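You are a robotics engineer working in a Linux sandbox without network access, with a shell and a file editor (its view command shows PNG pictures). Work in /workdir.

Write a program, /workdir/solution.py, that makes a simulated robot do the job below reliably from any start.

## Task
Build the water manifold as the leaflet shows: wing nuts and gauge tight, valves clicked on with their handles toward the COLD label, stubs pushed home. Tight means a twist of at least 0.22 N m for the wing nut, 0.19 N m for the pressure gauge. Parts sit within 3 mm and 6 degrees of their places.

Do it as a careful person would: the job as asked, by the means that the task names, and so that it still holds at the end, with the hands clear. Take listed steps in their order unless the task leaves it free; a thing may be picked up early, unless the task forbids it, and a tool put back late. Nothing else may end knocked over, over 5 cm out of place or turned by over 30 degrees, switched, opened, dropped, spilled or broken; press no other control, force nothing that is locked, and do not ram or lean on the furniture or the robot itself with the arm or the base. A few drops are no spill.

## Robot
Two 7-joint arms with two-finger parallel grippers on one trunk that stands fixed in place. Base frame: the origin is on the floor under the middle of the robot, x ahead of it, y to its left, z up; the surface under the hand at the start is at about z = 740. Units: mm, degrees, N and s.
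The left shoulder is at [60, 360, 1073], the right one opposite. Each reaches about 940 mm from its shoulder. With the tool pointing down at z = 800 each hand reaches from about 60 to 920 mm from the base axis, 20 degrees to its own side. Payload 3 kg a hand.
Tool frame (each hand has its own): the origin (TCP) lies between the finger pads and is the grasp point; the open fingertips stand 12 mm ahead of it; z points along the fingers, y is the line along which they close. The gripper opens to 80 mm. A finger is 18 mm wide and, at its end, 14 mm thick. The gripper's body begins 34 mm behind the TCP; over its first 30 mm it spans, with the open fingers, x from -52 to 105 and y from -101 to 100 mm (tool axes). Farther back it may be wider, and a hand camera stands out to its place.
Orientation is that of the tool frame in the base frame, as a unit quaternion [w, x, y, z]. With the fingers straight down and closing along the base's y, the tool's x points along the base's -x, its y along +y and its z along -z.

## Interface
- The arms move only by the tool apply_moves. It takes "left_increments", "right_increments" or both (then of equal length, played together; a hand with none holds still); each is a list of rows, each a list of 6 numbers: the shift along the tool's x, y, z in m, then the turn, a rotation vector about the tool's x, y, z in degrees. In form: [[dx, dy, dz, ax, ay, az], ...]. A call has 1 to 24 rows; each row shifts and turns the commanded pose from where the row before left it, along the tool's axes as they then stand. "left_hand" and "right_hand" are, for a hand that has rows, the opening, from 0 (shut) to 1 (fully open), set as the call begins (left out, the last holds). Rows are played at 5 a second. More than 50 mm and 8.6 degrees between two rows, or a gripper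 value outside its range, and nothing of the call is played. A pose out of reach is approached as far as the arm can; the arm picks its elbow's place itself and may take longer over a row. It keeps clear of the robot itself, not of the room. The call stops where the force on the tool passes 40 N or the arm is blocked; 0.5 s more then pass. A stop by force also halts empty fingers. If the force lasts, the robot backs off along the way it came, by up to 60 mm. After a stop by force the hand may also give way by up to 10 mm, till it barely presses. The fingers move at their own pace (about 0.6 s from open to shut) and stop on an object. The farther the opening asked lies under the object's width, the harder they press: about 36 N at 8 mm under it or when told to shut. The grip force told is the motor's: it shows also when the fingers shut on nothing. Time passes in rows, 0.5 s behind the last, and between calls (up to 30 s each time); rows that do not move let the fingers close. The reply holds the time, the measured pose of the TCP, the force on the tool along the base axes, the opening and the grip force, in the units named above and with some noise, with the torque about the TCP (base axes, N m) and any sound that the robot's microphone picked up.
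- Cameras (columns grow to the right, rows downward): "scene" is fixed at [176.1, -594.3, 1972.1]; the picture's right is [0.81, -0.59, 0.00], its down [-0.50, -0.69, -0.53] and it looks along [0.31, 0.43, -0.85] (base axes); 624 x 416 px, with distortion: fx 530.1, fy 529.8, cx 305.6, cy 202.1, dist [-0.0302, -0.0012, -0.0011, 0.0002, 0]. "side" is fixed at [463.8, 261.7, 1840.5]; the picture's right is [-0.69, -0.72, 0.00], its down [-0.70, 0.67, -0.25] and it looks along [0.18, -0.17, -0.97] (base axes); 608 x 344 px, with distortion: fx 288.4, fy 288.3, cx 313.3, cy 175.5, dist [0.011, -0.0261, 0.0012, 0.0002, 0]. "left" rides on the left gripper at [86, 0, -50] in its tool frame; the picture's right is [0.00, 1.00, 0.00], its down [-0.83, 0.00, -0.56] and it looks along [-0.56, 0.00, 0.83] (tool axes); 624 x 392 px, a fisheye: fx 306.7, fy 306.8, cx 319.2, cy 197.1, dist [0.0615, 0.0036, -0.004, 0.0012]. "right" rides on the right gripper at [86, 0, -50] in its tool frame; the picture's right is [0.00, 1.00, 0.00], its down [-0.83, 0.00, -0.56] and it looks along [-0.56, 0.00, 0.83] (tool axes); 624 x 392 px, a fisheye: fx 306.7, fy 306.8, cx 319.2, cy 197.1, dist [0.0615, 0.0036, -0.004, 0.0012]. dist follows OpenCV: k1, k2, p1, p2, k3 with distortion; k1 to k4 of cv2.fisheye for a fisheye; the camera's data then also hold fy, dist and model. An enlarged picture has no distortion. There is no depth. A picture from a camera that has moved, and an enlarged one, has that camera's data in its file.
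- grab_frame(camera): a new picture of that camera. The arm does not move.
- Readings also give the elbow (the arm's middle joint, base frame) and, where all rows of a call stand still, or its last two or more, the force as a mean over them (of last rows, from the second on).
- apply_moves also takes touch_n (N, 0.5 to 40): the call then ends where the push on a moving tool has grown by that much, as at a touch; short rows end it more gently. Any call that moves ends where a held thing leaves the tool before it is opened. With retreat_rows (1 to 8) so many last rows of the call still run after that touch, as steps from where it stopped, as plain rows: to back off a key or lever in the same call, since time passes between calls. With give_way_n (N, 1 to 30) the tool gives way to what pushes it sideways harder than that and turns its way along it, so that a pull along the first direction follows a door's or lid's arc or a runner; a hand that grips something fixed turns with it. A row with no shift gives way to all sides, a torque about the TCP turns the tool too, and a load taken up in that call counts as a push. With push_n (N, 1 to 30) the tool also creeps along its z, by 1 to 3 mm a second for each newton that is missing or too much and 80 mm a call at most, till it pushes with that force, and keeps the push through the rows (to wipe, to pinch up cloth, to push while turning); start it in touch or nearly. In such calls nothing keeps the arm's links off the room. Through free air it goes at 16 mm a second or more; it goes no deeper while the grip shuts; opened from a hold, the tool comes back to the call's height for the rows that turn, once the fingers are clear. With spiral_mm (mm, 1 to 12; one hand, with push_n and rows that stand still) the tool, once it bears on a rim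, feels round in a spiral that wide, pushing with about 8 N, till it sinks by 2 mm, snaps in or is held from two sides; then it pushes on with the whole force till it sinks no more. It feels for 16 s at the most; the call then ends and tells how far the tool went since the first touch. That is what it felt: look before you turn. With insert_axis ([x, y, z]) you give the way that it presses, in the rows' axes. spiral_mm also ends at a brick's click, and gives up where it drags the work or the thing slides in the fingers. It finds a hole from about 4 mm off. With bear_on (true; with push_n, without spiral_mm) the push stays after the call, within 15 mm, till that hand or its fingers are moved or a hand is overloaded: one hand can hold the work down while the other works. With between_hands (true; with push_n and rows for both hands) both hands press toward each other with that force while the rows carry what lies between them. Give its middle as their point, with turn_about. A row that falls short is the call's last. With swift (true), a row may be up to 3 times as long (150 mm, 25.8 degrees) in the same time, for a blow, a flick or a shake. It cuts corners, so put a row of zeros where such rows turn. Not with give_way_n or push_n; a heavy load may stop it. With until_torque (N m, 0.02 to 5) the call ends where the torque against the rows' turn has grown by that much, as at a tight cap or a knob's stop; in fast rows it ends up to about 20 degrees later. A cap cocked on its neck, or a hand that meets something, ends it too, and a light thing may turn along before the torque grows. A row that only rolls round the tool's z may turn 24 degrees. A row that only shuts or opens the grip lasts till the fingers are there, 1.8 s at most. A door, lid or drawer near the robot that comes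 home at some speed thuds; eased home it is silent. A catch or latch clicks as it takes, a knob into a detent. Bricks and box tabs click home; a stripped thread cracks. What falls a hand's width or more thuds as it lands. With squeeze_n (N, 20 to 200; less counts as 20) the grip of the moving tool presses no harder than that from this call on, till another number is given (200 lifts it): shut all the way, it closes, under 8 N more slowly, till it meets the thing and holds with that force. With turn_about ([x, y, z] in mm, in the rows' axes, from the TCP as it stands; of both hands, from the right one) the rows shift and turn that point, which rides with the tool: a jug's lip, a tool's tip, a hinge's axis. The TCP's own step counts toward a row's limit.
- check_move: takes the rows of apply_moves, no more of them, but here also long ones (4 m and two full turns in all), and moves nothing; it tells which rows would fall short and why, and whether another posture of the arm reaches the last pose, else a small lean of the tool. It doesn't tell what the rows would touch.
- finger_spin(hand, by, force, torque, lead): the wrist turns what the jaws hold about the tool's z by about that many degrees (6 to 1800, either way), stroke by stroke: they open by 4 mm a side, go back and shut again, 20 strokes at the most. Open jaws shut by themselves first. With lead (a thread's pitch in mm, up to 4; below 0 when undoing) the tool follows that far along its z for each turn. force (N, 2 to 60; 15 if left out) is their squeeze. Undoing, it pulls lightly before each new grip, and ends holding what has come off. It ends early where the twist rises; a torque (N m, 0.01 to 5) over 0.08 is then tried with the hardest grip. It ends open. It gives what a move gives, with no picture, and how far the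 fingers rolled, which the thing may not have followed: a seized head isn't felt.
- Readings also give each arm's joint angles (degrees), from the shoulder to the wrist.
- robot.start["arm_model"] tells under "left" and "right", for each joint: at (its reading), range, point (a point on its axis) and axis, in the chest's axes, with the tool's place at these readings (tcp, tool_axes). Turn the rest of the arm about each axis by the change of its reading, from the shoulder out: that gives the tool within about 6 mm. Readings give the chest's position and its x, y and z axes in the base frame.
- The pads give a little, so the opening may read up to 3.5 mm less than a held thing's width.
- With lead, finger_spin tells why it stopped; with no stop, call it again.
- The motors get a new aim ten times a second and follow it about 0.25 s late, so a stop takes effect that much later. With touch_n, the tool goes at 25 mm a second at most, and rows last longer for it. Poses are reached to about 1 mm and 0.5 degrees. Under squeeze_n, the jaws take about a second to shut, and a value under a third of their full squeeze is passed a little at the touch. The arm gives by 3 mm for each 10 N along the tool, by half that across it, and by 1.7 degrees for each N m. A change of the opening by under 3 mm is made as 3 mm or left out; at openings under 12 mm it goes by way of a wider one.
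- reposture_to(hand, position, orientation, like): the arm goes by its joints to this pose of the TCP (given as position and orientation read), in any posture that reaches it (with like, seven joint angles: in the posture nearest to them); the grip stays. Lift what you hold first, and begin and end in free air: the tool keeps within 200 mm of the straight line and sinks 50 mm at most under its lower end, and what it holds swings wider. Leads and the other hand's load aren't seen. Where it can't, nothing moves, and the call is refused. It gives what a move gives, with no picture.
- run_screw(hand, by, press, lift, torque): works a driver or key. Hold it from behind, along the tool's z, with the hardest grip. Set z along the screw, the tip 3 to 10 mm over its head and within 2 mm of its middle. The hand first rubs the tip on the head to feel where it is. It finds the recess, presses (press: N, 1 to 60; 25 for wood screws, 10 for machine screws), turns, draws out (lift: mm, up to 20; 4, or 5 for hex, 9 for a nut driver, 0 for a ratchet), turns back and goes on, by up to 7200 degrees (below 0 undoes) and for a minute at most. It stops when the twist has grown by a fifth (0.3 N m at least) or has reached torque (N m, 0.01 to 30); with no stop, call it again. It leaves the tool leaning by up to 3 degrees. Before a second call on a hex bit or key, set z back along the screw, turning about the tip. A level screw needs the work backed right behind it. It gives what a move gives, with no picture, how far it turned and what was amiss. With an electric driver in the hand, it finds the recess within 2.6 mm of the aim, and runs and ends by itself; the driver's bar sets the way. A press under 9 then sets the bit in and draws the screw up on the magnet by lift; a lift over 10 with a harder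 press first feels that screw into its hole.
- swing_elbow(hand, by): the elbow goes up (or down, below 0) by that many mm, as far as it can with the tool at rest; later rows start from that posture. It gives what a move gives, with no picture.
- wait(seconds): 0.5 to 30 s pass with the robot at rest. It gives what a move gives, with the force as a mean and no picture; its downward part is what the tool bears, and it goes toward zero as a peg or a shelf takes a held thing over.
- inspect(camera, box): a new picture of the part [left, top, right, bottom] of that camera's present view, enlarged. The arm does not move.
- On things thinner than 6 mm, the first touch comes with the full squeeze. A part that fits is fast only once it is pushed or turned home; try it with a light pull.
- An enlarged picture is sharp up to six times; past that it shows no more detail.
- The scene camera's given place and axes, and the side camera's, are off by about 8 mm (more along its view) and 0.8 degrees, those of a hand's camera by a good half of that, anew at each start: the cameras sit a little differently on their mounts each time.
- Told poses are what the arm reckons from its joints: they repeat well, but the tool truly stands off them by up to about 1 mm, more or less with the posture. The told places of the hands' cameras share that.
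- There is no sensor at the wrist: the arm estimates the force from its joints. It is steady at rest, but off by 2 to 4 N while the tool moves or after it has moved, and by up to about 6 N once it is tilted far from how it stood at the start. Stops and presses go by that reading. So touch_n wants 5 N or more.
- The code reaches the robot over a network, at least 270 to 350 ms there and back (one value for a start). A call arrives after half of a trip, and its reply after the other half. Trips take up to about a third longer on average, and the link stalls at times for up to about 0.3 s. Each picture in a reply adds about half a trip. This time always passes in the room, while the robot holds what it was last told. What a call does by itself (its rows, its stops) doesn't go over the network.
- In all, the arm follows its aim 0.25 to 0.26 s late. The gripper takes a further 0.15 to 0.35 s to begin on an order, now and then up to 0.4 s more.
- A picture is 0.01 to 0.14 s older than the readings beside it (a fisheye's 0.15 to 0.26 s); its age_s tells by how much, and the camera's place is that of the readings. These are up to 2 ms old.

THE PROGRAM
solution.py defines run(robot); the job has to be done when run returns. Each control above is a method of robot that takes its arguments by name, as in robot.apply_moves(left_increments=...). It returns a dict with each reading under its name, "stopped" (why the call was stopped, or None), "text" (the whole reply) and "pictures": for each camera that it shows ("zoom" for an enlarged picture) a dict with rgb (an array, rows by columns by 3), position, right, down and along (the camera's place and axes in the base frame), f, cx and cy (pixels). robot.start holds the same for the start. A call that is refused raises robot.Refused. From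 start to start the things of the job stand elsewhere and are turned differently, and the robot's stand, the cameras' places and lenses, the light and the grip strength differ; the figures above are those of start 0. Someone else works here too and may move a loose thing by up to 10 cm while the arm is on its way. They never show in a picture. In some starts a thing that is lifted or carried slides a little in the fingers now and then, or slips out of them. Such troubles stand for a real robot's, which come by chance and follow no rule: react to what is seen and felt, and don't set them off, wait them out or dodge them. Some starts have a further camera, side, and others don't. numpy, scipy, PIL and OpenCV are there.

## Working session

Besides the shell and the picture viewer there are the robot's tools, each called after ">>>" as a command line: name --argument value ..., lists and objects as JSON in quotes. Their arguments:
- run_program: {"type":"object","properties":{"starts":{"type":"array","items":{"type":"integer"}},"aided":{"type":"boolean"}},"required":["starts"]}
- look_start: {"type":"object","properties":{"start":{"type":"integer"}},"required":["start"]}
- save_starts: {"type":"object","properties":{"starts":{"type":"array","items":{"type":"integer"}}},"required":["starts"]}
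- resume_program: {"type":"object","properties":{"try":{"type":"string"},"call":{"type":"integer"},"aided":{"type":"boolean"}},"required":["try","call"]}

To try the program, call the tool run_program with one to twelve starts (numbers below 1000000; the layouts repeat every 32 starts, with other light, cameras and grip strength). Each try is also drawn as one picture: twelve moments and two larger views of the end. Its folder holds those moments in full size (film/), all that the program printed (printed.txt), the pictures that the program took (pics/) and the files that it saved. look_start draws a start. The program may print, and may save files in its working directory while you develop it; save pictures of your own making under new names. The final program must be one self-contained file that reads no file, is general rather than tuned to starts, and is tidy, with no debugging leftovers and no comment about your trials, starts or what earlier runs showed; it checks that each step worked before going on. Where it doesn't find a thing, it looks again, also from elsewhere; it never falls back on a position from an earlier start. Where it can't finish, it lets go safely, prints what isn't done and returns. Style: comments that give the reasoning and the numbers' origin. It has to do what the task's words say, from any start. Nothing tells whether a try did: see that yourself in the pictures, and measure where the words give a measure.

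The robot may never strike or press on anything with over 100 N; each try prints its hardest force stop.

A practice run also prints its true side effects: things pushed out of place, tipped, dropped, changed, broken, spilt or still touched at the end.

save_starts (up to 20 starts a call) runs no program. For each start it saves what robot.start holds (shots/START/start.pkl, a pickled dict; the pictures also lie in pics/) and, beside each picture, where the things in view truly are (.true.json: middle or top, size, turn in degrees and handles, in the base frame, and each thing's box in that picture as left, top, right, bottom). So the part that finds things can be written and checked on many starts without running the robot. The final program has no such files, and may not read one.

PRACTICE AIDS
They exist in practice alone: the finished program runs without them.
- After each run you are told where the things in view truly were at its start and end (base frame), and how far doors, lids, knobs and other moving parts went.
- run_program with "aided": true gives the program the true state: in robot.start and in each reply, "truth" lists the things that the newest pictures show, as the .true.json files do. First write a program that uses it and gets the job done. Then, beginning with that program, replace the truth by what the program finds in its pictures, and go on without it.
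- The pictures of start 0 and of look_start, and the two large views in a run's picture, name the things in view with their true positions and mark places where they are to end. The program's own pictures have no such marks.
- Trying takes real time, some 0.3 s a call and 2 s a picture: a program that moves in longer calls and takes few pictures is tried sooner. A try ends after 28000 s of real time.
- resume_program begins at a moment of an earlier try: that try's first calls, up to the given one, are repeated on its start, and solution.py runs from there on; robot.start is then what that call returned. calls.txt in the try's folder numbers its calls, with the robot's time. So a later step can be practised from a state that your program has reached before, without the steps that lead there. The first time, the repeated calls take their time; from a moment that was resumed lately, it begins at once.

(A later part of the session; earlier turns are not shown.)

View /tmp/ends040.png

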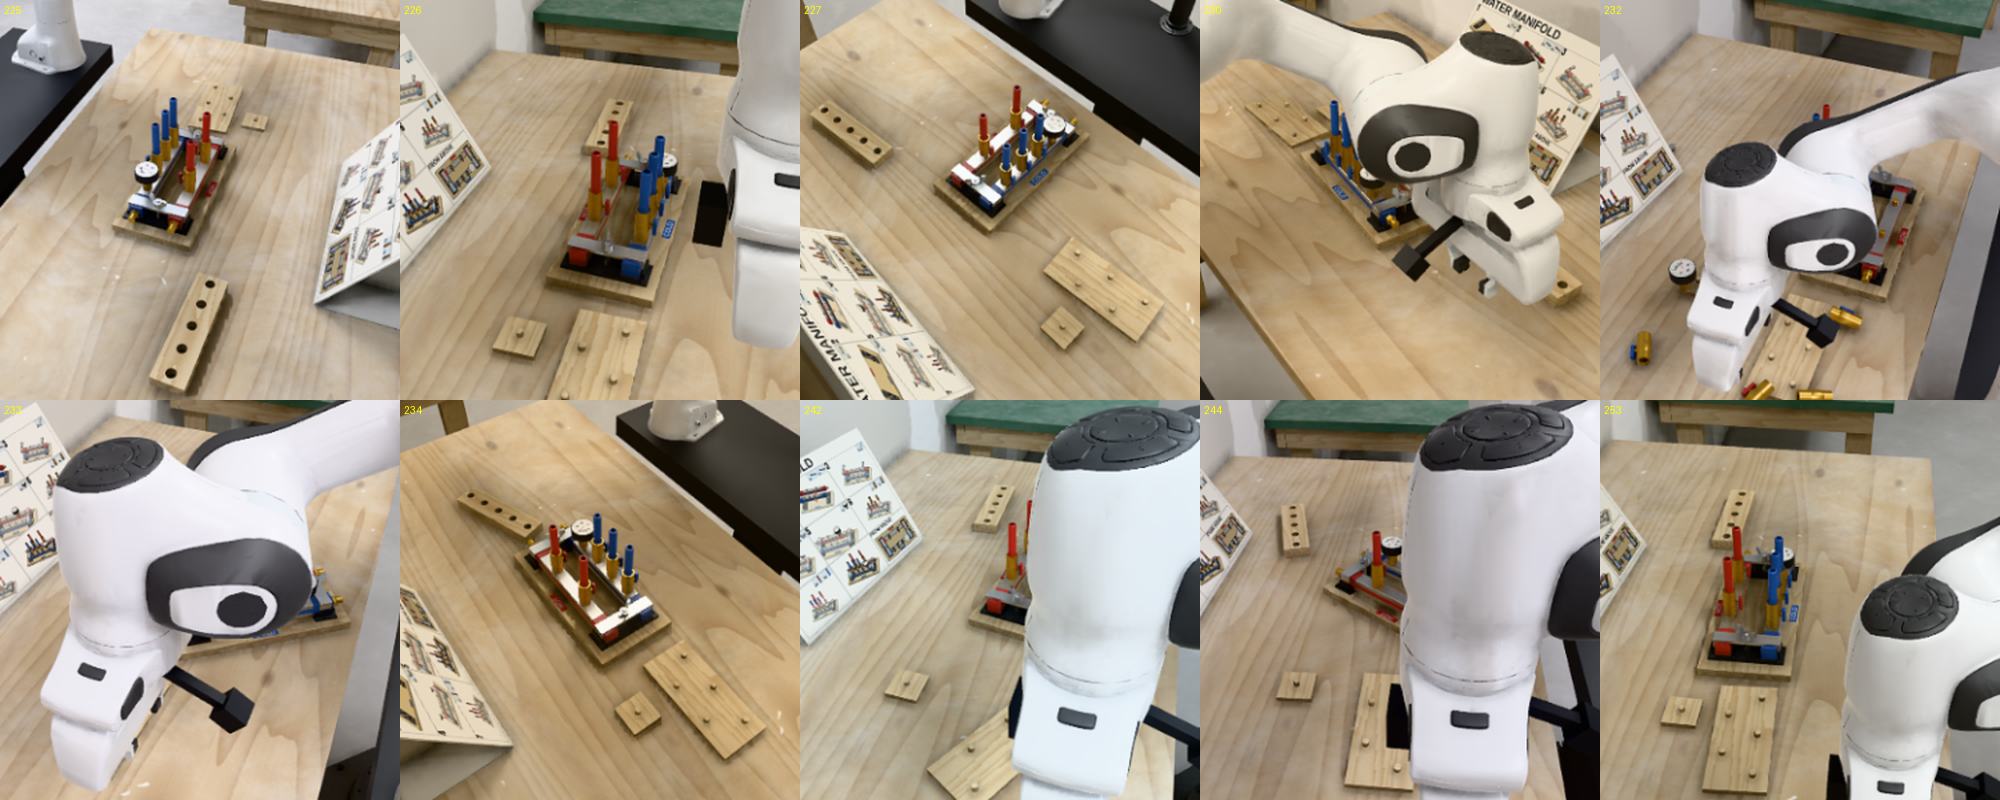

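```bash
cd /workdir && python3 -c "
from PIL import Image, ImageDraw
import glob
ss=[225,226,227,230,233,234,242,244,253]
W=Image.new('RGB',(6*330,3*330))
for i,s in enumerate(ss):
    fs=sorted(glob.glob(f'runs/040_start{s}/pics/*_zoom.png'))[-2:]
    for k,f in enumerate(fs):
        im=Image.open(f).convert('RGB')
        im.thumbnail((330,330),Image.LANCZOS)
        ImageDraw.Draw(im).text((4,4),str(s)+' '+f.split('/')[-1],fill=(255,255,0))
        j=2*i+k
        W.paste(im,((j%6)*330,(j//6)*330))
W.save('/tmp/ends040b.png')
"; sed -n 1,80p src/j_job.py | head -120; wc -l src/*.py
```

```text
# ---------------------------------------------------------------------------------------------
# The leaflet
# ---------------------------------------------------------------------------------------------

class Thread:
    """pitch, and travel from the first turn to the seat, in mm; torque: what counts as tight.
    The fingers hold width mm at a height, asking for the opening grip, and go back at clear."""

    def __init__(self, pitch, travel, torque, height, width, grip, clear):
        self.pitch, self.travel, self.torque = pitch, travel, torque
        self.height, self.width, self.grip, self.clear = height, width, grip, clear


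# The nut is held by its hub, with the wings between the pads, so that it cannot slip far. The gauge
# seats hard, so it is held lightly: the pads slip before its thread can suffer.
NUT_THREAD = Thread(pitch=1.25, travel=8.5, torque=0.22, height=16.5, width=17.8, grip=0, clear=56)
GAUGE_THREAD = Thread(pitch=1.4, travel=5.8, torque=0.19, height=43, width=50, grip=46.5, clear=60)


class Seat:
    """The place on the board for one thing, which sinks in by depth mm after it meets the rim.
    lean: how far the hand may lean there; turns: how the thing may be turned in it; on: the seat
    of the part that it sits on; push: whether it has to be pushed home; handle: whether it can
    swivel in its seat, and has a handle that is to point to the COLD label."""

    def __init__(self, name, kind, at, depth, lean, turns=(0,), on=None, thread=None, push=False, handle=False):
        self.name, self.kind, self.place, self.depth, self.lean = name, kind, shift(*at), depth, lean
        self.turns, self.on, self.thread, self.push, self.handle = turns, on, thread, push, handle
        self.slip = 4 if push else 0
        self.swivels = handle or turns is ROUND
        self.thing, self.fast, self.askew = None, not (thread or push), 0

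    @property
    def done(self):
        # The task allows 6 degrees; the rest is left for the error of sight, and for the stub's rubbing.
        return bool(self.thing) and self.fast and abs(self.askew) < 2.5

    def nearest(self, board, T):
        """The pose in this seat that is most like T."""
        spin = heading((inv(board.T @ self.place) @ T)[:3, 0])
        if self.turns is not ROUND:
            spin = min(self.turns, key=lambda allowed: abs(wrap(allowed - spin)))
        return board.T @ self.place @ turn('z', spin)

    def lodged(self, board, T):
        """The same, but at any stage of being screwed down, pushed home or set straight."""
        own = inv(board.T @ self.place) @ T
        height = np.clip(own[2, 3], -self.thread.travel if self.thread else 0, 8 * self.push)
        return shift(z=height) @ self.nearest(board, T) @ turn('z', self.handle * heading(own[:3, 0]))

    def admits(self, board, T):
        """Whether a thing at T is lodged here, by the task's 3 mm and 6 degrees."""
        middle = shift(*self.kind.shape.middle)
        miss = offset(self.lodged(board, T) @ middle, T @ middle)
        return norm(miss[:3]) < 3 and np.degrees(norm(miss[3:])) < 6

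    def blindness(self, board, tools):
        """The cost of tool poses from which the camera sees little of the handle, or nothing."""
        aside = angle(tools[..., :2, 0], -board.T[:2, 1]) * self.handle
        return np.where(aside < 80, ramp(aside, 30, 80), np.inf)


def leaflet():
    """The steps in their order, each a list of seats."""
    lanes, names = {BLUE: -LANE, RED: LANE}, {BLUE: 'cold', RED: 'hot'}
    ends = {-STUD: 'closed', STUD: 'inlet'}
    port_top = CRADLE_FLOOR + PORT_TOP
    manifolds = {colour: Seat(f'{names[colour]} manifold', MANIFOLD[colour], (0, y, CRADLE_FLOOR), 12, 35)
                 for colour, y in lanes.items()}
    straps = [Seat(f'strap at the {end} end', STRAP, (x, 0, STUD_TOP - 30), 19, 35, (0, 180))
              for x, end in ends.items()]
    nuts = [Seat(f'wing nut at the {end} end', NUT, (x, 0, STUD_TOP - 5.5), 5.5, 46, ROUND, thread=NUT_THREAD)
            for x, end in ends.items()]
    gauge = Seat('gauge', GAUGE, (GAUGE_PORT, -LANE, port_top - 7.7), 7.7, 46, ROUND, manifolds[BLUE], GAUGE_THREAD)
    valves, stubs = [], []
    for colour, y in lanes.items():
        for number, x in enumerate(PORTS[colour], 1):
            valves.append(Seat(f'{names[colour]} valve {number}', VALVE[colour], (x, y, port_top - 14), 14, 20,
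    96 src/a_geo.py
   101 src/b_shape.py
    89 src/c_parts.py
   269 src/d_vision.py
   149 src/e_things.py
   357 src/f_search.py
    97 src/g_kin.py
   125 src/h_arm.py
   363 src/i_plan.py
   599 src/j_job.py
    86 src/x2.py
    85 src/z_dev.py
  2416 total
```

View /tmp/ends040b.png

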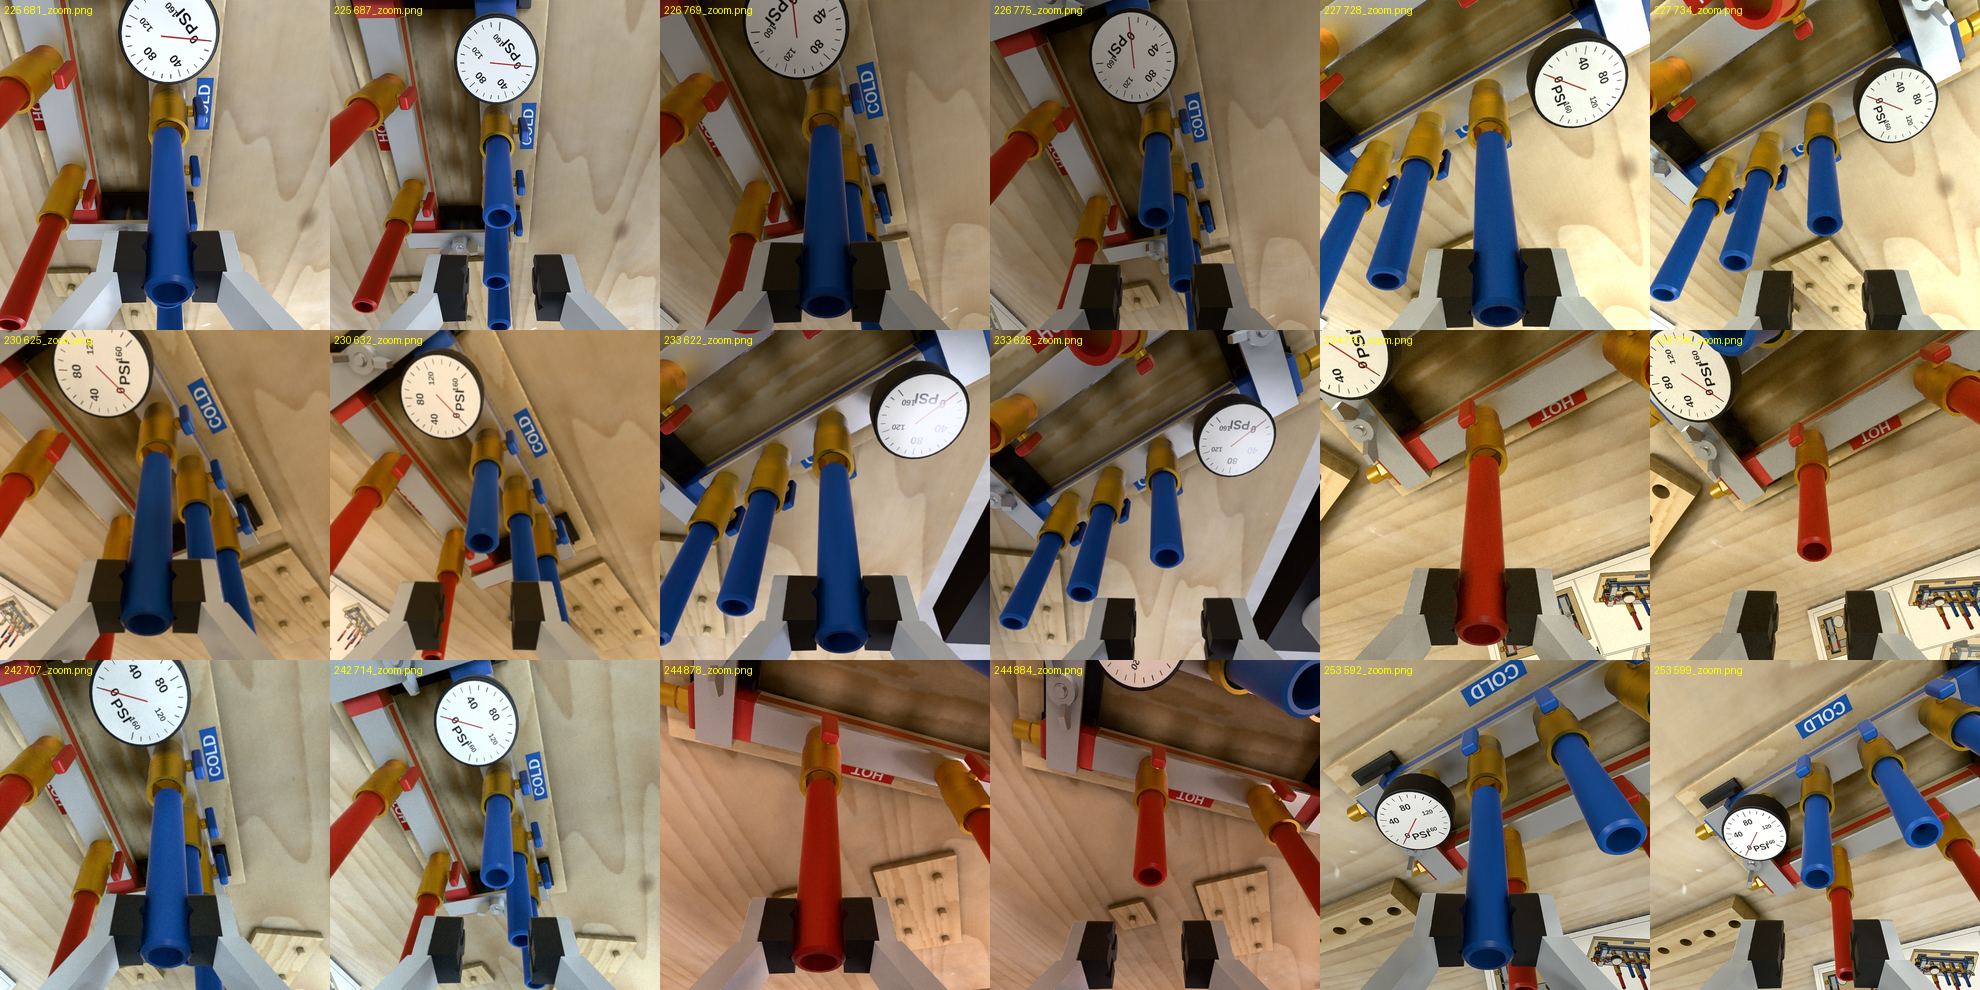

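```bash
cd /workdir && cat src/g_kin.py src/h_arm.py
```

```text
# ---------------------------------------------------------------------------------------------
# Reach
# ---------------------------------------------------------------------------------------------

def roll_of(T):
    """The turn about the vertical that, with the least possible lean added, gives a tool's pose."""
    x, y = T[..., :3, 0], T[..., :3, 1]
    return np.degrees(np.arctan2(-x[..., 1] - y[..., 0], y[..., 1] - x[..., 0]))


def lean_of(T):
    return np.degrees(np.arccos(np.clip(-T[..., 2, 2], -1, 1)))


class Reach:
    """What one arm can reach with its elbow up. The measures are taken from the arm's model: two
    links, whose joints' axes are cranked against them, and a wrist behind and beside the TCP."""
    UPPER, FORE, CRANKS, BEHIND, BESIDE = 326.6, 392.8, np.radians([14.6, 12.1]), 207, 88

    def __init__(self, start, hand):
        model = start['arm_model'][hand]
        self.side = 1 if hand == 'left' else -1
        self.shoulder = start['chest position'] + np.array(model['point'][0]) @ start['chest axes']
        self.lo, self.hi = np.transpose(model['range'])
        self.middle = (self.lo[6] + self.hi[6]) / 2

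    def stretch(self, tools, rise=0):
        """The least distance from the shoulder to the wrist, with the tool raised by rise mm."""
        gap, z = tools[..., :3, 3] + rise * UP - self.shoulder, tools[..., :3, 2]
        return np.hypot(norm(np.cross(gap, z)) - self.BESIDE, dot(gap, z) - self.BEHIND)

    def spans(self, tools):
        """Whether the elbow has play both ways at these poses, and where the hand comes from above."""
        low, high = self.stretch(tools), self.stretch(tools, 110)
        return (np.minimum(low, high) > 245) & (low < 712) & (high < 715)

    def middle_roll(self, points):
        """The tool's roll at which the last joint is about in mid-range."""
        return heading(points - self.shoulder) + self.side * self.middle

    def winding(self, tools):
        """How far the tool is rolled from there."""
        return wrap(roll_of(tools) - self.middle_roll(tools[..., :3, 3]))

    def posture(self, tools):
        """The places of elbow and wrist, the wrist's bend and the last joint's angle. The wrist lies
        on that side of the tool from which the forearm comes; a few rounds settle which that is."""
        z = tools[..., :3, 2]
        crosswise = lambda v: v - dot(v, z)[..., None] * z
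        root = tools[..., :3, 3] - self.BEHIND * z - self.shoulder
        out = unit(crosswise(root * [1, 1, 0]))
        corner = lambda a, b, d: np.arccos(np.clip((a * a + d * d - b * b) / (2 * a * d), -1, 1))
        for _ in range(5):
            wrist = root - self.BESIDE * out
            d, level = norm(wrist), unit(wrist * [1, 1, 0])
            toward = lambda slope: np.sin(slope)[..., None] * level + np.cos(slope)[..., None] * UP
            slope = np.arccos(wrist[..., 2] / d)
            forearm = toward(slope + corner(self.FORE, self.UPPER, d) + self.CRANKS[1])
            out = unit(crosswise(forearm) + 0.15 * out)
        elbow = self.UPPER * toward(slope - corner(self.UPPER, self.FORE, d))
        bend = np.degrees(np.arctan2(dot(forearm, out), dot(forearm, z)))
        last = self.side * np.degrees(np.arctan2(-dot(out, tools[..., :3, 1]), -dot(out, tools[..., :3, 0])))
        rough = self.middle + self.side * self.winding(tools)
        # Where the tool leans out past the forearm, the wrist is bent the other way.
        miss = wrap(last - rough)
        return elbow + self.shoulder, wrist + self.shoulder, np.where(np.abs(miss) < 70, bend, -bend), rough + miss

    def headroom(self, tools, elbow, wrist, relief):
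        """How far the wrist and the forearm, as a row of balls, stay above the things. The wrist's
        motor stands 80 mm to the inner side; the elbow that the arm picks may swing it by 25 degrees
        round the tool."""
        root = apply(tools, [0, 0, -self.BEHIND])
        back, inward = unit(wrist - root), self.side * unit(np.cross(wrist - root, tools[..., :3, 2]))
        motors = [root + np.hypot(self.BESIDE, 80) * (np.cos(a) * back + np.sin(a) * inward)
                  for a in np.arctan2(80, self.BESIDE) + np.radians([0, -25, 25])]
        forearm = [start + share * (elbow - start)
                   for start, share in ((motors[0], 0.17), (motors[0], 0.33), (wrist, 0.5), (wrist, 0.7))]
        return relief.balls_above(np.stack([root, (root + wrist) / 2, wrist, *motors, *forearm], -2))

    def strain(self, tools, relief):
        """How awkward the tool poses are, endless where they cannot be had. The arm picks its own
        elbow, so the last joint keeps a reserve; with a straight wrist its angle is anyone's guess."""
        costs, near = np.full(tools.shape[:-2], np.inf), self.spans(tools)
        tools = tools[near]
        elbow, wrist, bend, last = self.posture(tools)
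        reserve, stretch = np.minimum(last - self.lo[6], self.hi[6] - last), norm(wrist - self.shoulder)
        room = self.headroom(tools, elbow, wrist, relief)
        cost = (2 * ramp(reserve, 50, 20) ** 2 + 2 * ramp(bend, 25, 5) ** 2 + 2 * ramp(room, 25, 0) ** 2
                + 3 * ramp(stretch, 660, 712) ** 2 + 3 * ramp(stretch, 340, 260) ** 2)
        # The trunk stands about the base's axis, and the other arm on a column under its shoulder.
        across = apply(tools, [0, 0, -self.BEHIND]) - self.shoulder * [1, -1, 1]
        clear = (room > 3) & (norm(wrist[..., :2]) > 230) & (norm(across[..., :2]) > 190)
        able = clear & (reserve > 20) & (bend > 5) & (stretch < 712)
        costs[near] = np.where(able, cost, np.inf)
        return costs


# ---------------------------------------------------------------------------------------------
# One arm, its gripper and its camera
# ---------------------------------------------------------------------------------------------

def finger_corners(opening):
    """Both fingers as boxes in the tool frame: the tip and the thicker root."""
    h = opening / 2
    return [corners * [1, side, 1] for side in (1, -1)
            for corners in (box(9, (h, h + 14), (-5, 12)), box(10.5, (h + 1, h + 26), (-34, -5)))]


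def rolls(degrees, stride=22.5, sink=0):
    """Rows that turn the tool about its own z, while it goes on along it by sink mm."""
    n = int(np.ceil(abs(degrees) / stride))
    return [[0, 0, sink / n / 1000, 0, 0, degrees / n] for _ in range(n)]


class Arm:
    PARKED = [-10, -23, -18, 145, -8, 58, -23]      # the joints at the parking place, with the elbow up

    def __init__(self, robot, name):
        self.robot, self.name = robot, name
        self.reach = Reach(robot.start, name)
        self.lens = robot.start['pictures'][name]
        self.mount, self.wood = np.eye(4), None     # its camera's true place, and how it sees the bench
        self.park = shift(420, 560 * self.reach.side, 1050) @ DOWN
        self.load = self.hold = None                # the thing it holds, and the tool's pose in that thing
        self.clicked = False
        self.read(robot.start)
        self.aim = self.T                           # the commanded pose, from which rows start

    def read(self, reply):
        own = lambda key: np.array(reply[f'{self.name}_{key}'], float)
        self.T = pose(Rot.from_quat(np.roll(own('orientation'), -1)).as_matrix(), own('position'))
        self.opening, self.twist, self.joints = own('opening'), own('ft_torque')[2], own('joint angles')
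        self.stopped = reply['stopped'] or 'out of reach' in reply['text']
        self.clicked |= any(sound in reply['text'] for sound in ('click', 'snap'))

    def rows(self, path, stride=45, start=None):
        """Rows through the poses of path; a pose given twice makes a pause."""
        rows, T = [], self.aim if start is None else start
        for goal in path:
            step = offset(T, goal)
            n = int(np.ceil(max(norm(step[:3]) / stride, np.degrees(norm(step[3:])) / 8.4, 1)))
            poses = nudge(T, np.arange(n + 1)[:, None] / n * step)
            local = offset(np.eye(4), inv(poses[:-1]) @ poses[1:])
            rows += np.c_[local[:, :3] / 1000, np.degrees(local[:, 3:])].tolist()
            T = goal
        return rows

    def play(self, rows, opening=None, **options):
        """Plays the rows; False if they were cut short."""
        if opening is not None:
            options[f'{self.name}_hand'] = float(np.clip(opening / 80, 0, 1))
        for i in range(0, len(rows), 24):
            self.read(self.robot.apply_moves(**{f'{self.name}_increments': rows[i:i + 24]}, **options))
            for row in np.array(rows[i:i + 24]):
                self.aim = self.aim @ nudge(np.eye(4), np.r_[1000 * row[:3], np.radians(row[3:])])
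            if self.stopped or 'push_n' in options:
                self.aim = self.T
            if self.stopped:
                return False
        return True

    def move(self, *path, stride=45, **options):
        return self.play(self.rows(path, stride), **options)

    def rest(self, rows=1, **options):
        return self.play([[0.0] * 6] * rows, **options)

    def descend(self, goal, gentle, touch=8, **options):
        """Lines up over goal and comes straight down to it, unless it touches something. The last
        gentle mm go at 10 mm/s, so that the late stop adds only a few newtons."""
        height = self.aim[2, 3] - goal[2, 3]
        over, near = shift(z=height) @ goal, shift(z=min(height, gentle)) @ goal
        rows = self.rows([self.aim] * ('opening' in options) + [over, near]) + self.rows([goal], 2, near)
        return self.play(rows, touch_n=touch, **options)

    def unwind(self):
        """At the parking place: undoes the sideways drift that the elbow gathers over many moves."""
        if np.abs(self.joints - self.PARKED).max() > 12:
            orientation = np.roll(Rot.from_matrix(self.park[:3, :3]).as_quat(), 1)
            with contextlib.suppress(self.robot.Refused):
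                self.read(self.robot.reposture_to(hand=self.name, position=self.park[:3, 3].tolist(),
                                                  orientation=orientation.tolist(), like=self.PARKED))
                self.aim = self.T

    def way(self, A, B):
        """The cost of travel between poses, about a third of the seconds that it takes."""
        roll = np.abs(self.reach.winding(B) - self.reach.winding(A))
        return norm(B[..., :3, 3] - A[..., :3, 3]) / 700 + roll / 130

    def line(self, A, B):
        """Poses from A to B. Roll and lean change evenly as seen from the shoulder, so that the
        joints stay between their values at the ends; the line bends only to keep off the shoulder."""
        ends = np.array([A, B])
        facing = lambda points: turn('z', self.reach.middle_roll(points))
        outward = lambda points: (points - self.reach.shoulder) * [1, 1, 0]
        own = inv(facing(ends[:, :3, 3])) @ ends
        values = np.c_[ends[:, :3, 3], offset(turn('z', roll_of(own)) @ DOWN, own)[:, 3:], roll_of(own)]
        nearest = min(480, *norm(outward(ends[:, :3, 3])))
        for n in range(1, 80):
            p, lean, roll = np.split(np.linspace(*values, n + 1), [3, 6], 1)
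            p = p + unit(outward(p)) * np.maximum(nearest - norm(outward(p)), 0)[:, None]
            poses = pose(p=p) @ facing(p) @ nudge(turn('z', roll[:, 0]) @ DOWN, np.c_[0 * p, lean])
            steps = offset(poses[:-1], poses[1:])
            if norm(steps[:, :3]).max() < 38 and np.degrees(norm(steps[:, 3:])).max() < 8.3:
                break
        return poses

    def picture(self, point=None, radius=1000):
        """An enlarged picture of a ball in the room, or else of all that the camera sees."""
        size = np.array(self.lens['rgb'].shape[1::-1])
        local = UP if point is None else apply(inv(self.T @ CAMERA), point)
        # In a fisheye, pixels go with angles. Below 52 px the enlargement shows nothing more.
        middle = unit(local[:2]) * np.radians(angle(local, UP)) * self.lens['f']
        half = np.clip(np.arctan(radius / norm(local)) * self.lens['f'], 52, size[1] / 2 - 2)
        middle = np.clip(middle + [self.lens['cx'], self.lens['cy']], half, size - half)
        frame = np.r_[middle - half, middle + half].astype(int).tolist()
        view = View(self.robot.inspect(camera=self.name, box=frame)['pictures']['zoom'], self)
        # The pose that comes with a picture is steadier than the readings.
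        self.aim = view.tool
        return view
```

```bash
cd /workdir && cat src/i_plan.py
```

```text
# ---------------------------------------------------------------------------------------------
# Room to move. The hand comes to everything from straight above, so a map of heights is enough.
# ---------------------------------------------------------------------------------------------

def lattice(corners, spacing):
    """Points on the faces of a box."""
    low, high = corners.min(0), corners.max(0)
    axes = [np.linspace(a, b, int(np.ceil((b - a) / spacing)) + 1) for a, b in zip(low, high)]
    points = np.array(list(itertools.product(*axes)))
    return points[((points == low) | (points == high)).any(1)]


@functools.cache
def finger_points(opening):
    return np.vstack([lattice(corners, 5 if corners[:, 2].max() > 0 else 10)
                      for corners in finger_corners(opening)])


# The gripper's body, its plug, its camera with the stalk, and the last link, as the pictures show them.
BODY = np.vstack([lattice(box(20, 102, (-64, -34)), 15), lattice(box(31, 102, (-100, -64)), 26),
                  lattice(box((-52, -30), 16, (-83, -48)), 20), lattice(box((80, 106), 14, (-78, -49)), 15),
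                  lattice(box((30, 80), 10, (-100, -70)), 25), lathe((48, -112), (50, -150), sides=12)])
BODY_CORNERS = np.vstack([lattice(box(20, 102, (-34, -34)), 52), box(31, 102, (-100, -100))[::2],
                          [[106, 0, -49], [-52, 0, -48]]])


class Relief:
    """The height of things over the bench on a 2 mm grid."""
    STEP, LOW, SIZE = 2, np.array([150, -850]), np.array([600, 848])

    def __init__(self, things, under=None):
        heights = np.full(self.SIZE, TABLE, np.float32) if under is None else under.grown[0].copy()
        for thing in things:
            for hull in thing.shape.hulls:
                self._raise(heights, hull, thing.T)
        self.grown = {0: heights}

    def _raise(self, heights, hull, T):
        corners = apply(T, hull.points)
        (i, j), (k, m) = self.cells(corners.min(0)), self.cells(corners.max(0)) + 1
        x, y = np.meshgrid(np.arange(i, k), np.arange(j, m), indexing='ij')
        planes = np.unique(hull.equations.round(4), axis=0) @ inv(T)
        # Along each vertical, the piece lies under all its upper faces and over all its lower ones.
        room = -(np.stack([x, y], -1) * self.STEP + self.LOW) @ planes[:, :2].T - planes[:, 3] + 0.3
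        bound = room / np.where(np.abs(planes[:, 2]) < 1e-4, 1e-4, planes[:, 2])
        upper = planes[:, 2] > -1e-4
        top, bottom = bound[..., upper].min(-1), bound[..., ~upper].max(-1)
        heights[i:k, j:m] = np.maximum(heights[i:k, j:m], np.where(top >= bottom, top, 0))

    def cells(self, points):
        return np.clip((points[..., :2] - self.LOW) / self.STEP, 0, self.SIZE - 1).round().astype(int)

    def height(self, points, margin):
        """The greatest height within margin mm of the points."""
        if margin not in self.grown:
            shape = cv2.MORPH_ELLIPSE if margin < 20 else cv2.MORPH_RECT
            disc = cv2.getStructuringElement(shape, (2 * margin // self.STEP + 1,) * 2)
            self.grown[margin] = cv2.dilate(self.grown[0], disc)
        cells = self.cells(points)
        return self.grown[margin][cells[..., 0], cells[..., 1]]

    def above(self, points, margin):
        """By how much the lowest of each set of points clears it."""
        return (points[..., 2] - self.height(points, margin)).min(-1)

    def balls_above(self, middles):
        """The same for balls as thick as the arm's links, 55 mm in radius."""
        cells = self.cells(middles) // 4
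        return (middles[..., 2] - self._ball_floor[cells[..., 0], cells[..., 1]]).min(-1)

    def _ball_floor(self):
        squares = 55 ** 2 - np.add.outer(*[(4 * self.STEP * np.arange(-6, 7)) ** 2] * 2)
        coarse = cv2.dilate(self.grown[0], np.ones((7, 7)))[2::4, 2::4]
        return grey_dilation(coarse, footprint=squares > 0, structure=np.sqrt(np.abs(squares)))


# ---------------------------------------------------------------------------------------------
# Choosing how to hold a thing, and where to take it
# ---------------------------------------------------------------------------------------------

HOME = shift(600, 0, TABLE)


class Holds:
    """Ways to hold one thing: the tool's poses in the room and in the thing's frame, the widths
    between the fingers, how far they open for it, and the costs."""

    def __init__(self, picks, tools, widths, openings, costs):
        self.picks, self.tools, self.widths, self.openings, self.costs = picks, tools, widths, openings, costs

    def __getitem__(self, index):
        return Holds(*(values[index] for values in vars(self).values()))

    def __len__(self):
        return len(self.costs)

    def charged(self, costs):
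        """With these costs added, the cheapest first, and without the impossible ones."""
        costs = self.costs + costs
        order = np.argsort(costs, kind='stable')[:np.isfinite(costs).sum()]
        return Holds(self.picks, self.tools, self.widths, self.openings, costs)[order]

    def unique(self):
        """Of the picks that leave the thing alike in the hand, the cheapest."""
        keys = (self.tools[:, :3] * [20, 20, 20, 0.5] + 0.3).round().reshape(-1, 12) + 0
        return self[np.sort(np.unique(keys, axis=0, return_index=True)[1])]

    def fitting(self, kind, T, lean, slip=0):
        """Those with which the thing can be put down at T, were it alone on the bench. A push may
        make the pads slip, so the fingers can ask for some room below."""
        leans = lean_of(T @ self.tools)
        holds = self.charged(np.where(leans < lean, (leans / 35) ** 2, np.inf))
        return holds.charged(crowding(shift(z=-slip) @ T @ holds.tools, holds.openings, Relief([Thing(kind, T)])))


def finger_room(tools, openings, relief, margin=2):
    room = np.zeros(len(tools))
    for opening in np.unique(openings):
        chosen = np.broadcast_to(openings == opening, room.shape)
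        room[chosen] = relief.above(apply(tools[chosen], finger_points(opening)), margin)
    return room


def crowding(tools, openings, relief):
    """The cost of poses for the lack of room about them; endless where the hand would touch."""
    body = apply(tools, BODY)
    fits = (finger_room(tools, openings, relief) > 0.9) & (relief.above(body, 6) > 3)
    return np.where(fits, 2 * ramp(relief.above(body, 16), 20, 0), np.inf)


def holds_on(thing, around, slews=(0,)):
    """The holds that a thing offers where it lies, among the things of the relief around, with the
    fingers askew by these angles."""
    kind, relief = thing.kind, Relief([thing], around)
    picks, lies, values = [np.zeros((0, 4, 4))], [np.zeros((0, 4, 4))], []
    for pinch, slew in itertools.product(kind.pinches, slews):
        frame = thing.T @ pinch.frame
        upright = abs(frame[2, 2]) > 0.97
        swings = shift(*frame[:3, 3]) @ turn('z', [slew / 2, slew]) @ shift(*-frame[:3, 3])
        if slew and (not pinch.aligns or upright and pinch.sides is ROUND
                     or around.above(apply(swings @ thing.T, thing.shape.skin[:200]), 0).min() < -4):
            continue
        if pinch.sides is ROUND and not upright:
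            frame = frame @ turn('z', heading(frame[2, :3]))        # so that one way to close is level
        frames = swings[1] @ frame @ turn('z', pinch.sides)
        poses = (frames[np.abs(frames[:, 2, 1]) < 0.45, None] @ turn('y', range(0, 360, 5))).reshape(-1, 4, 4)
        poses = poses[lean_of(poses) < MOST_LEAN]
        # Askew, the 18 mm wide fingers have to open further.
        opening = min((pinch.opening + 18 * abs(np.sin(np.radians(slew)))) / np.cos(np.radians(slew)), 80)
        picks.append(poses)
        lies.append(np.broadcast_to(swings[1] @ thing.T, poses.shape))
        values += [(pinch.width, opening, pinch.cost + abs(slew) / 25)] * len(poses)
    picks, lies, (widths, openings, costs) = np.vstack(picks), np.vstack(lies), np.reshape(values, (-1, 3)).T
    # To clear what lies below, the hand may stay higher as long as the pads still cover the pinch.
    lift = np.maximum(2 - finger_room(picks, openings, relief), 0)
    covered = (lift * np.abs(picks[:, 2, 0]) < 6.5) & (lift * -picks[:, 2, 2] < 9)
    picks = shift(z=lift) @ picks
    holds = Holds(picks, inv(lies) @ picks, widths, openings, costs + lift / 6)[covered]
    # An upright hand is liked best, with level jaws and with room beside the fingers.
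    awkward = (lean_of(holds.picks) / 40) ** 2 + 8 * np.abs(holds.picks[:, 2, 1])
    holds = holds.charged(crowding(holds.picks, holds.openings, relief) + awkward
                          + (finger_room(holds.picks, holds.openings, around, 6) < 0))
    if kind.round:
        holds.tools = turn('z', 90 - heading(holds.tools[:, :3, 1])) @ holds.tools
    k, swap = np.indices((len(holds), len(kind.swaps))).reshape(2, -1)
    holds = holds[k]
    holds.tools = kind.swaps[swap] @ holds.tools
    return holds


def rough_holds(thing, around):
    """Holds that will do to shift a thing: the open fingers shut on whatever they get of it,
    or, less surely, the shut ones lean and bear on its middle with an edge."""
    leaning = lambda lean, x, z: shift(*thing.middle) @ turn('z', ROUND) @ turn('y', lean) @ DOWN @ shift(x, 0, z)
    picks, costs, openings = [], [], (70, 45, 25)
    for opening in openings:
        tools = np.vstack([leaning(lean, x, 0) for lean in range(-45, 46, 5) for x in (0, -7, 7, -14, 14)])
        # As low as the fingers can go, and still shut without catching anything else.
        room = np.min([finger_room(tools, narrower, around) for narrower in range(opening, 0, -20)], 0)
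        tools = shift(z=2.5 - np.minimum(room, 15)) @ tools
        caught = (np.abs(apply(inv(tools) @ thing.T, thing.shape.skin[:200])) < [7, opening / 2, 9]).all(2).sum(1)
        picks.append(tools)
        costs.append(np.where(caught > 4, 4 - 4 * caught / (caught.max() + 1) + (70 - opening) / 25, np.inf)
                     + crowding(tools, opening, Relief([thing], around)))
    shut = np.vstack([leaning(lean, 9 * np.sign(lean), -12) for lean in (25, -25, 12, -12, 40, -40)])
    picks.append(shift(z=-finger_room(shut, 0, Relief([thing]), 0)) @ shut)
    costs.append(6 + np.abs(lean_of(shut) - 25) / 10 + crowding(shift(z=2) @ picks[-1], 0, around))
    openings, picks = np.repeat([*openings, 0], [len(tools) for tools in picks]), np.vstack(picks)
    return Holds(picks, inv(thing.T) @ picks, openings, openings, np.concatenate(costs)).charged(0)


@functools.cache
def bare_holds(kind, rest):
    return holds_on(Thing(kind, HOME @ kind.rests[rest]), Relief([])).unique()


class Move:
    """One arm takes a thing at the pose pick, and brings it to end: into its seat, or else onto
    the bench, where it may roll."""

    def __init__(self, arm, thing, hold, end, seat, roll, cost):
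        self.arm, self.thing, self.end, self.seat, self.roll, self.cost = arm, thing, end, seat, roll, cost
        self.pick, self.hold, self.width, self.opening = hold.picks, hold.tools, hold.widths, hold.openings


class Planner:
    """Plans for one thing, with all else staying as it is. Where no single move seats it, it is set
    down and taken anew; what each pose on the bench is worth is worked out backward from the seat."""
    PAIRS = 20000       # of a hold and a pose, the most that are weighed at a time
    # How often it is set down, and how far askew the fingers may come at first; the surest way first.
    WAYS = [(0, [0]), (1, [0]), (2, [0]), (1, [25, -25, 50, -50]), (2, [25, -25, 50, -50])]

    def __init__(self, scene, arms, thing, seat=None):
        self.scene, self.arms, self.thing, self.kind, self.seat = scene, arms, thing, thing.kind, seat
        self.around = Relief(scene.without(thing))
        self.goal = scene.board.T @ seat.place if seat else thing.T
        self.worth = functools.cache(self._worth)

    def plan(self, ways=WAYS, step=np.eye(4)):
        """The first move of the best plan, in the first of these ways that will do; if asked, for
        the thing after a step along the bench."""
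        for stops, slews in ways:
            holds, moves = holds_on(Thing(self.kind, step @ self.thing.T), self.around, slews), []
            holds = holds.charged(self.scene.distrust(holds.picks))
            for arm in self.arms:
                own = holds.charged(arm.reach.strain(holds.picks, self.around) + arm.way(arm.aim, holds.picks))
                moves += self.moves(arm, own.unique(), stops) if len(own) else []
            if moves:
                return min(moves, key=lambda move: move.cost)

    def go_on(self, arm):
        """The same for the thing as the arm already holds it. With no seat, it is just put aside."""
        holds = Holds(arm.aim[None], arm.hold[None], *np.full((3, 1), arm.opening + PLAY))
        for stops in range(3):
            moves = self.moves(arm, holds, stops)
            if moves:
                return min(moves, key=lambda move: move.cost)

    def rough(self):
        """For each arm, its best rough holds."""
        holds, relief = rough_holds(self.thing, self.around), Relief([self.thing], self.around)
        holds = holds.charged(self.scene.distrust(holds.picks))
        return [(arm, holds.charged(arm.reach.strain(holds.picks, relief))[:60]) for arm in self.arms]

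    def drag(self):
        """Where the thing cannot be taken as it lies: an arm, its pose and opening for drawing the
        thing along the bench, and a short step after which it can be taken."""
        thing = self.thing
        outline = apply(thing.T, thing.shape.skin[:150])
        # The ways that lead toward the middle of the bench come first.
        ways = sorted(turn('z', range(0, 360, 20))[:, :3, 0], key=lambda way: way @ (thing.middle - HOME[:3, 3]))
        for length, way in itertools.product((60, 100, 30), ways):
            path, step = outline + np.linspace(10, length + 8, 12)[:, None, None] * way, shift(*length * way)
            if self.around.height(path, 2).max() > TABLE or not self.scene.bench(*path[-1].T[:2], 20).all():
                continue
            able = []
            for arm, holds in self.rough:
                ends = [shift(*share * length * way + UP) @ holds.picks for share in (0.33, 0.67, 1)]
                holds = holds.charged(np.max([arm.reach.strain(tools, self.around)
                                              + crowding(tools, holds.openings, self.around) for tools in ends], 0))
                able += [(holds.costs[0], arm, holds[0])] if len(holds) else []
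            if able and self.plan(step=step):
                _, arm, hold = min(able, key=lambda option: option[0])
                return arm, thing, hold.picks, hold.openings, step

    def lift(self):
        """The same with no step, for lifting it out anyhow, so that it comes to lie otherwise."""
        able = [(arm, hold) for arm, holds in self.rough for hold in holds[holds.openings > 0][:1]]
        if able:
            arm, hold = min(able, key=lambda option: option[1].costs)
            return arm, self.thing, hold.picks, hold.openings, None

    def moves(self, arm, holds, stops):
        """The best move to each way of putting the thing down, after a closer look at the room."""
        moves, seat = [], None if stops else self.seat
        for put, able, ends, costs in self.onward(arm, holds, stops):
            costs = costs + able.costs + arm.way(able.picks, ends[:, None] @ able.tools)
            e, k = np.unravel_index(np.argsort(costs, None)[:min(200, np.isfinite(costs).sum())], costs.shape)
            costs = costs[e, k] + crowding(ends[e] @ able.tools[k], able.openings[k], self.around)
            moves += [Move(arm, self.thing, able[k[i]], ends[e[i]], seat, put.roll, costs[i])
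                      for i in np.argsort(costs)[:1] if np.isfinite(costs[i])]
        return moves

    def onward(self, arm, holds, stops):
        """Each way in which the held thing can be put down next, with the holds that allow it, the
        thing's poses there, and for each pair of these the cost from there to the end."""
        if not stops:
            return [(self.kind.puts[0], *self.into_seat(arm, holds))] if self.seat else []
        return [(put, *self.onto_bench(arm, holds, put, self.worth(put.rest, stops - 1))) for put in self.kind.puts]

    def into_seat(self, arm, holds):
        seat, ends = self.seat, self.goal @ turn('z', self.seat.turns)
        holds = holds.fitting(self.kind, self.goal, seat.lean, seat.slip)[:self.PAIRS // 4 // len(ends)]
        tools = ends[:, None] @ holds.tools
        costs = arm.reach.strain(tools, self.around) + seat.blindness(self.scene.board, tools)
        able = np.isfinite(costs)
        tools, openings = tools[able], np.broadcast_to(holds.openings, able.shape)[able]
        # The camera has to see the place where the part goes in.
        mouth = apply(self.goal, [0, 0, seat.depth + 4])
        eyes = apply(shift(z=seat.depth + 10) @ tools, CAMERA[:3, 3])
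        sight = mouth + np.linspace(0.25, 1, 20)[:, None] * (eyes[:, None] - mouth)
        costs[able] += (crowding(shift(z=-seat.slip) @ tools, openings, self.around)
                        + (finger_room(tools, openings, self.around, 6) < 0) + 2 * (self.around.above(sight, 6) < 0))
        return holds, ends, costs

    def onto_bench(self, arm, holds, put, worth):
        ends, able = self.places[0] @ HOME @ put.T, np.isfinite(worth)
        skin = self.kind.shape.skin[:80]
        able[able] = self.around.height(apply(ends[able], np.vstack([skin, apply(put.roll, skin)])), 30).max(1) <= TABLE
        holds = holds[:len(holds) * able.any()].fitting(self.kind, HOME @ put.T, put.lean)
        holds = holds[:self.PAIRS // max(able.sum(), 1)]
        return holds, ends[able], put.cost + worth[able, None] + self.effort(arm, ends[able, None] @ holds.tools)

    def effort(self, arm, tools):
        """The arm's strain, with a rough look at the room for its hand."""
        costs = arm.reach.strain(tools, self.around)
        able = np.isfinite(costs)
        costs[able] += np.where(self.around.above(apply(tools[able], BODY_CORNERS), 26) > 0, 0, np.inf)
        return costs

    def taking(self, arm, holds):
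        """For each of the places, the cost of the best of these holds on a thing that lies there."""
        places = self.places[0]
        costs = holds.costs + self.effort(arm, places[:, :, None] @ holds.picks)
        best = holds[costs.argmin(2).ravel()]
        room = crowding(places.reshape(-1, 4, 4) @ best.picks, best.openings, self.around)
        return costs.min(2) + room.reshape(places.shape[:2])

    def _worth(self, rest, stops):
        """For each of the places, the least cost of seating the thing from there."""
        detours = self.places[1]
        if not self.seat:
            return detours
        worth = np.full(detours.shape, np.inf)
        for arm in self.arms:
            for _, holds, _, costs in self.onward(arm, bare_holds(self.kind, rest), stops):
                holds = holds.charged(costs.min(0, initial=np.inf))[:self.PAIRS // max(detours.size, 1)]
                if len(holds):
                    worth = np.minimum(worth, self.taking(arm, holds))
        if self.kind.round and abs(self.kind.rests[rest][2, 2]) > 0.99:
            worth[:] = worth.min(1, keepdims=True)
        return worth + detours

    def places(self):
        """Steps from HOME to bare places well apart from each other, in all turns; and what it costs
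        to go by them."""
        points = np.array(list(itertools.product(range(380, 800, 15), range(-600, 601, 15), [TABLE])), float)
        points = points[self.scene.bench(*points.T[:2], 80) & (self.around.height(points, 50) <= TABLE)]
        # A roomy place is preferred, and one from which the thing has not had to be moved before.
        detour = ((norm((points - self.goal[:3, 3])[:, :2]) + norm((points - self.thing.middle)[:, :2])) / 500
                  + (self.around.height(points, 70) > TABLE)
                  + sum(2 * (norm((points - place)[:, :2]) < 40) for place in self.thing.places))
        spots, left = [], detour.copy()
        while len(spots) < 12 and np.isfinite(left).any():
            spots.append(left.argmin())
            left[norm(points - points[spots[-1]]) < 60 + 5 * len(spots)] = np.inf
        places = pose(p=points[spots])[:, None] @ turn('z', range(0, 360, 20)) @ inv(HOME)
        return places, np.broadcast_to(detour[spots, None], places.shape[:2])
```

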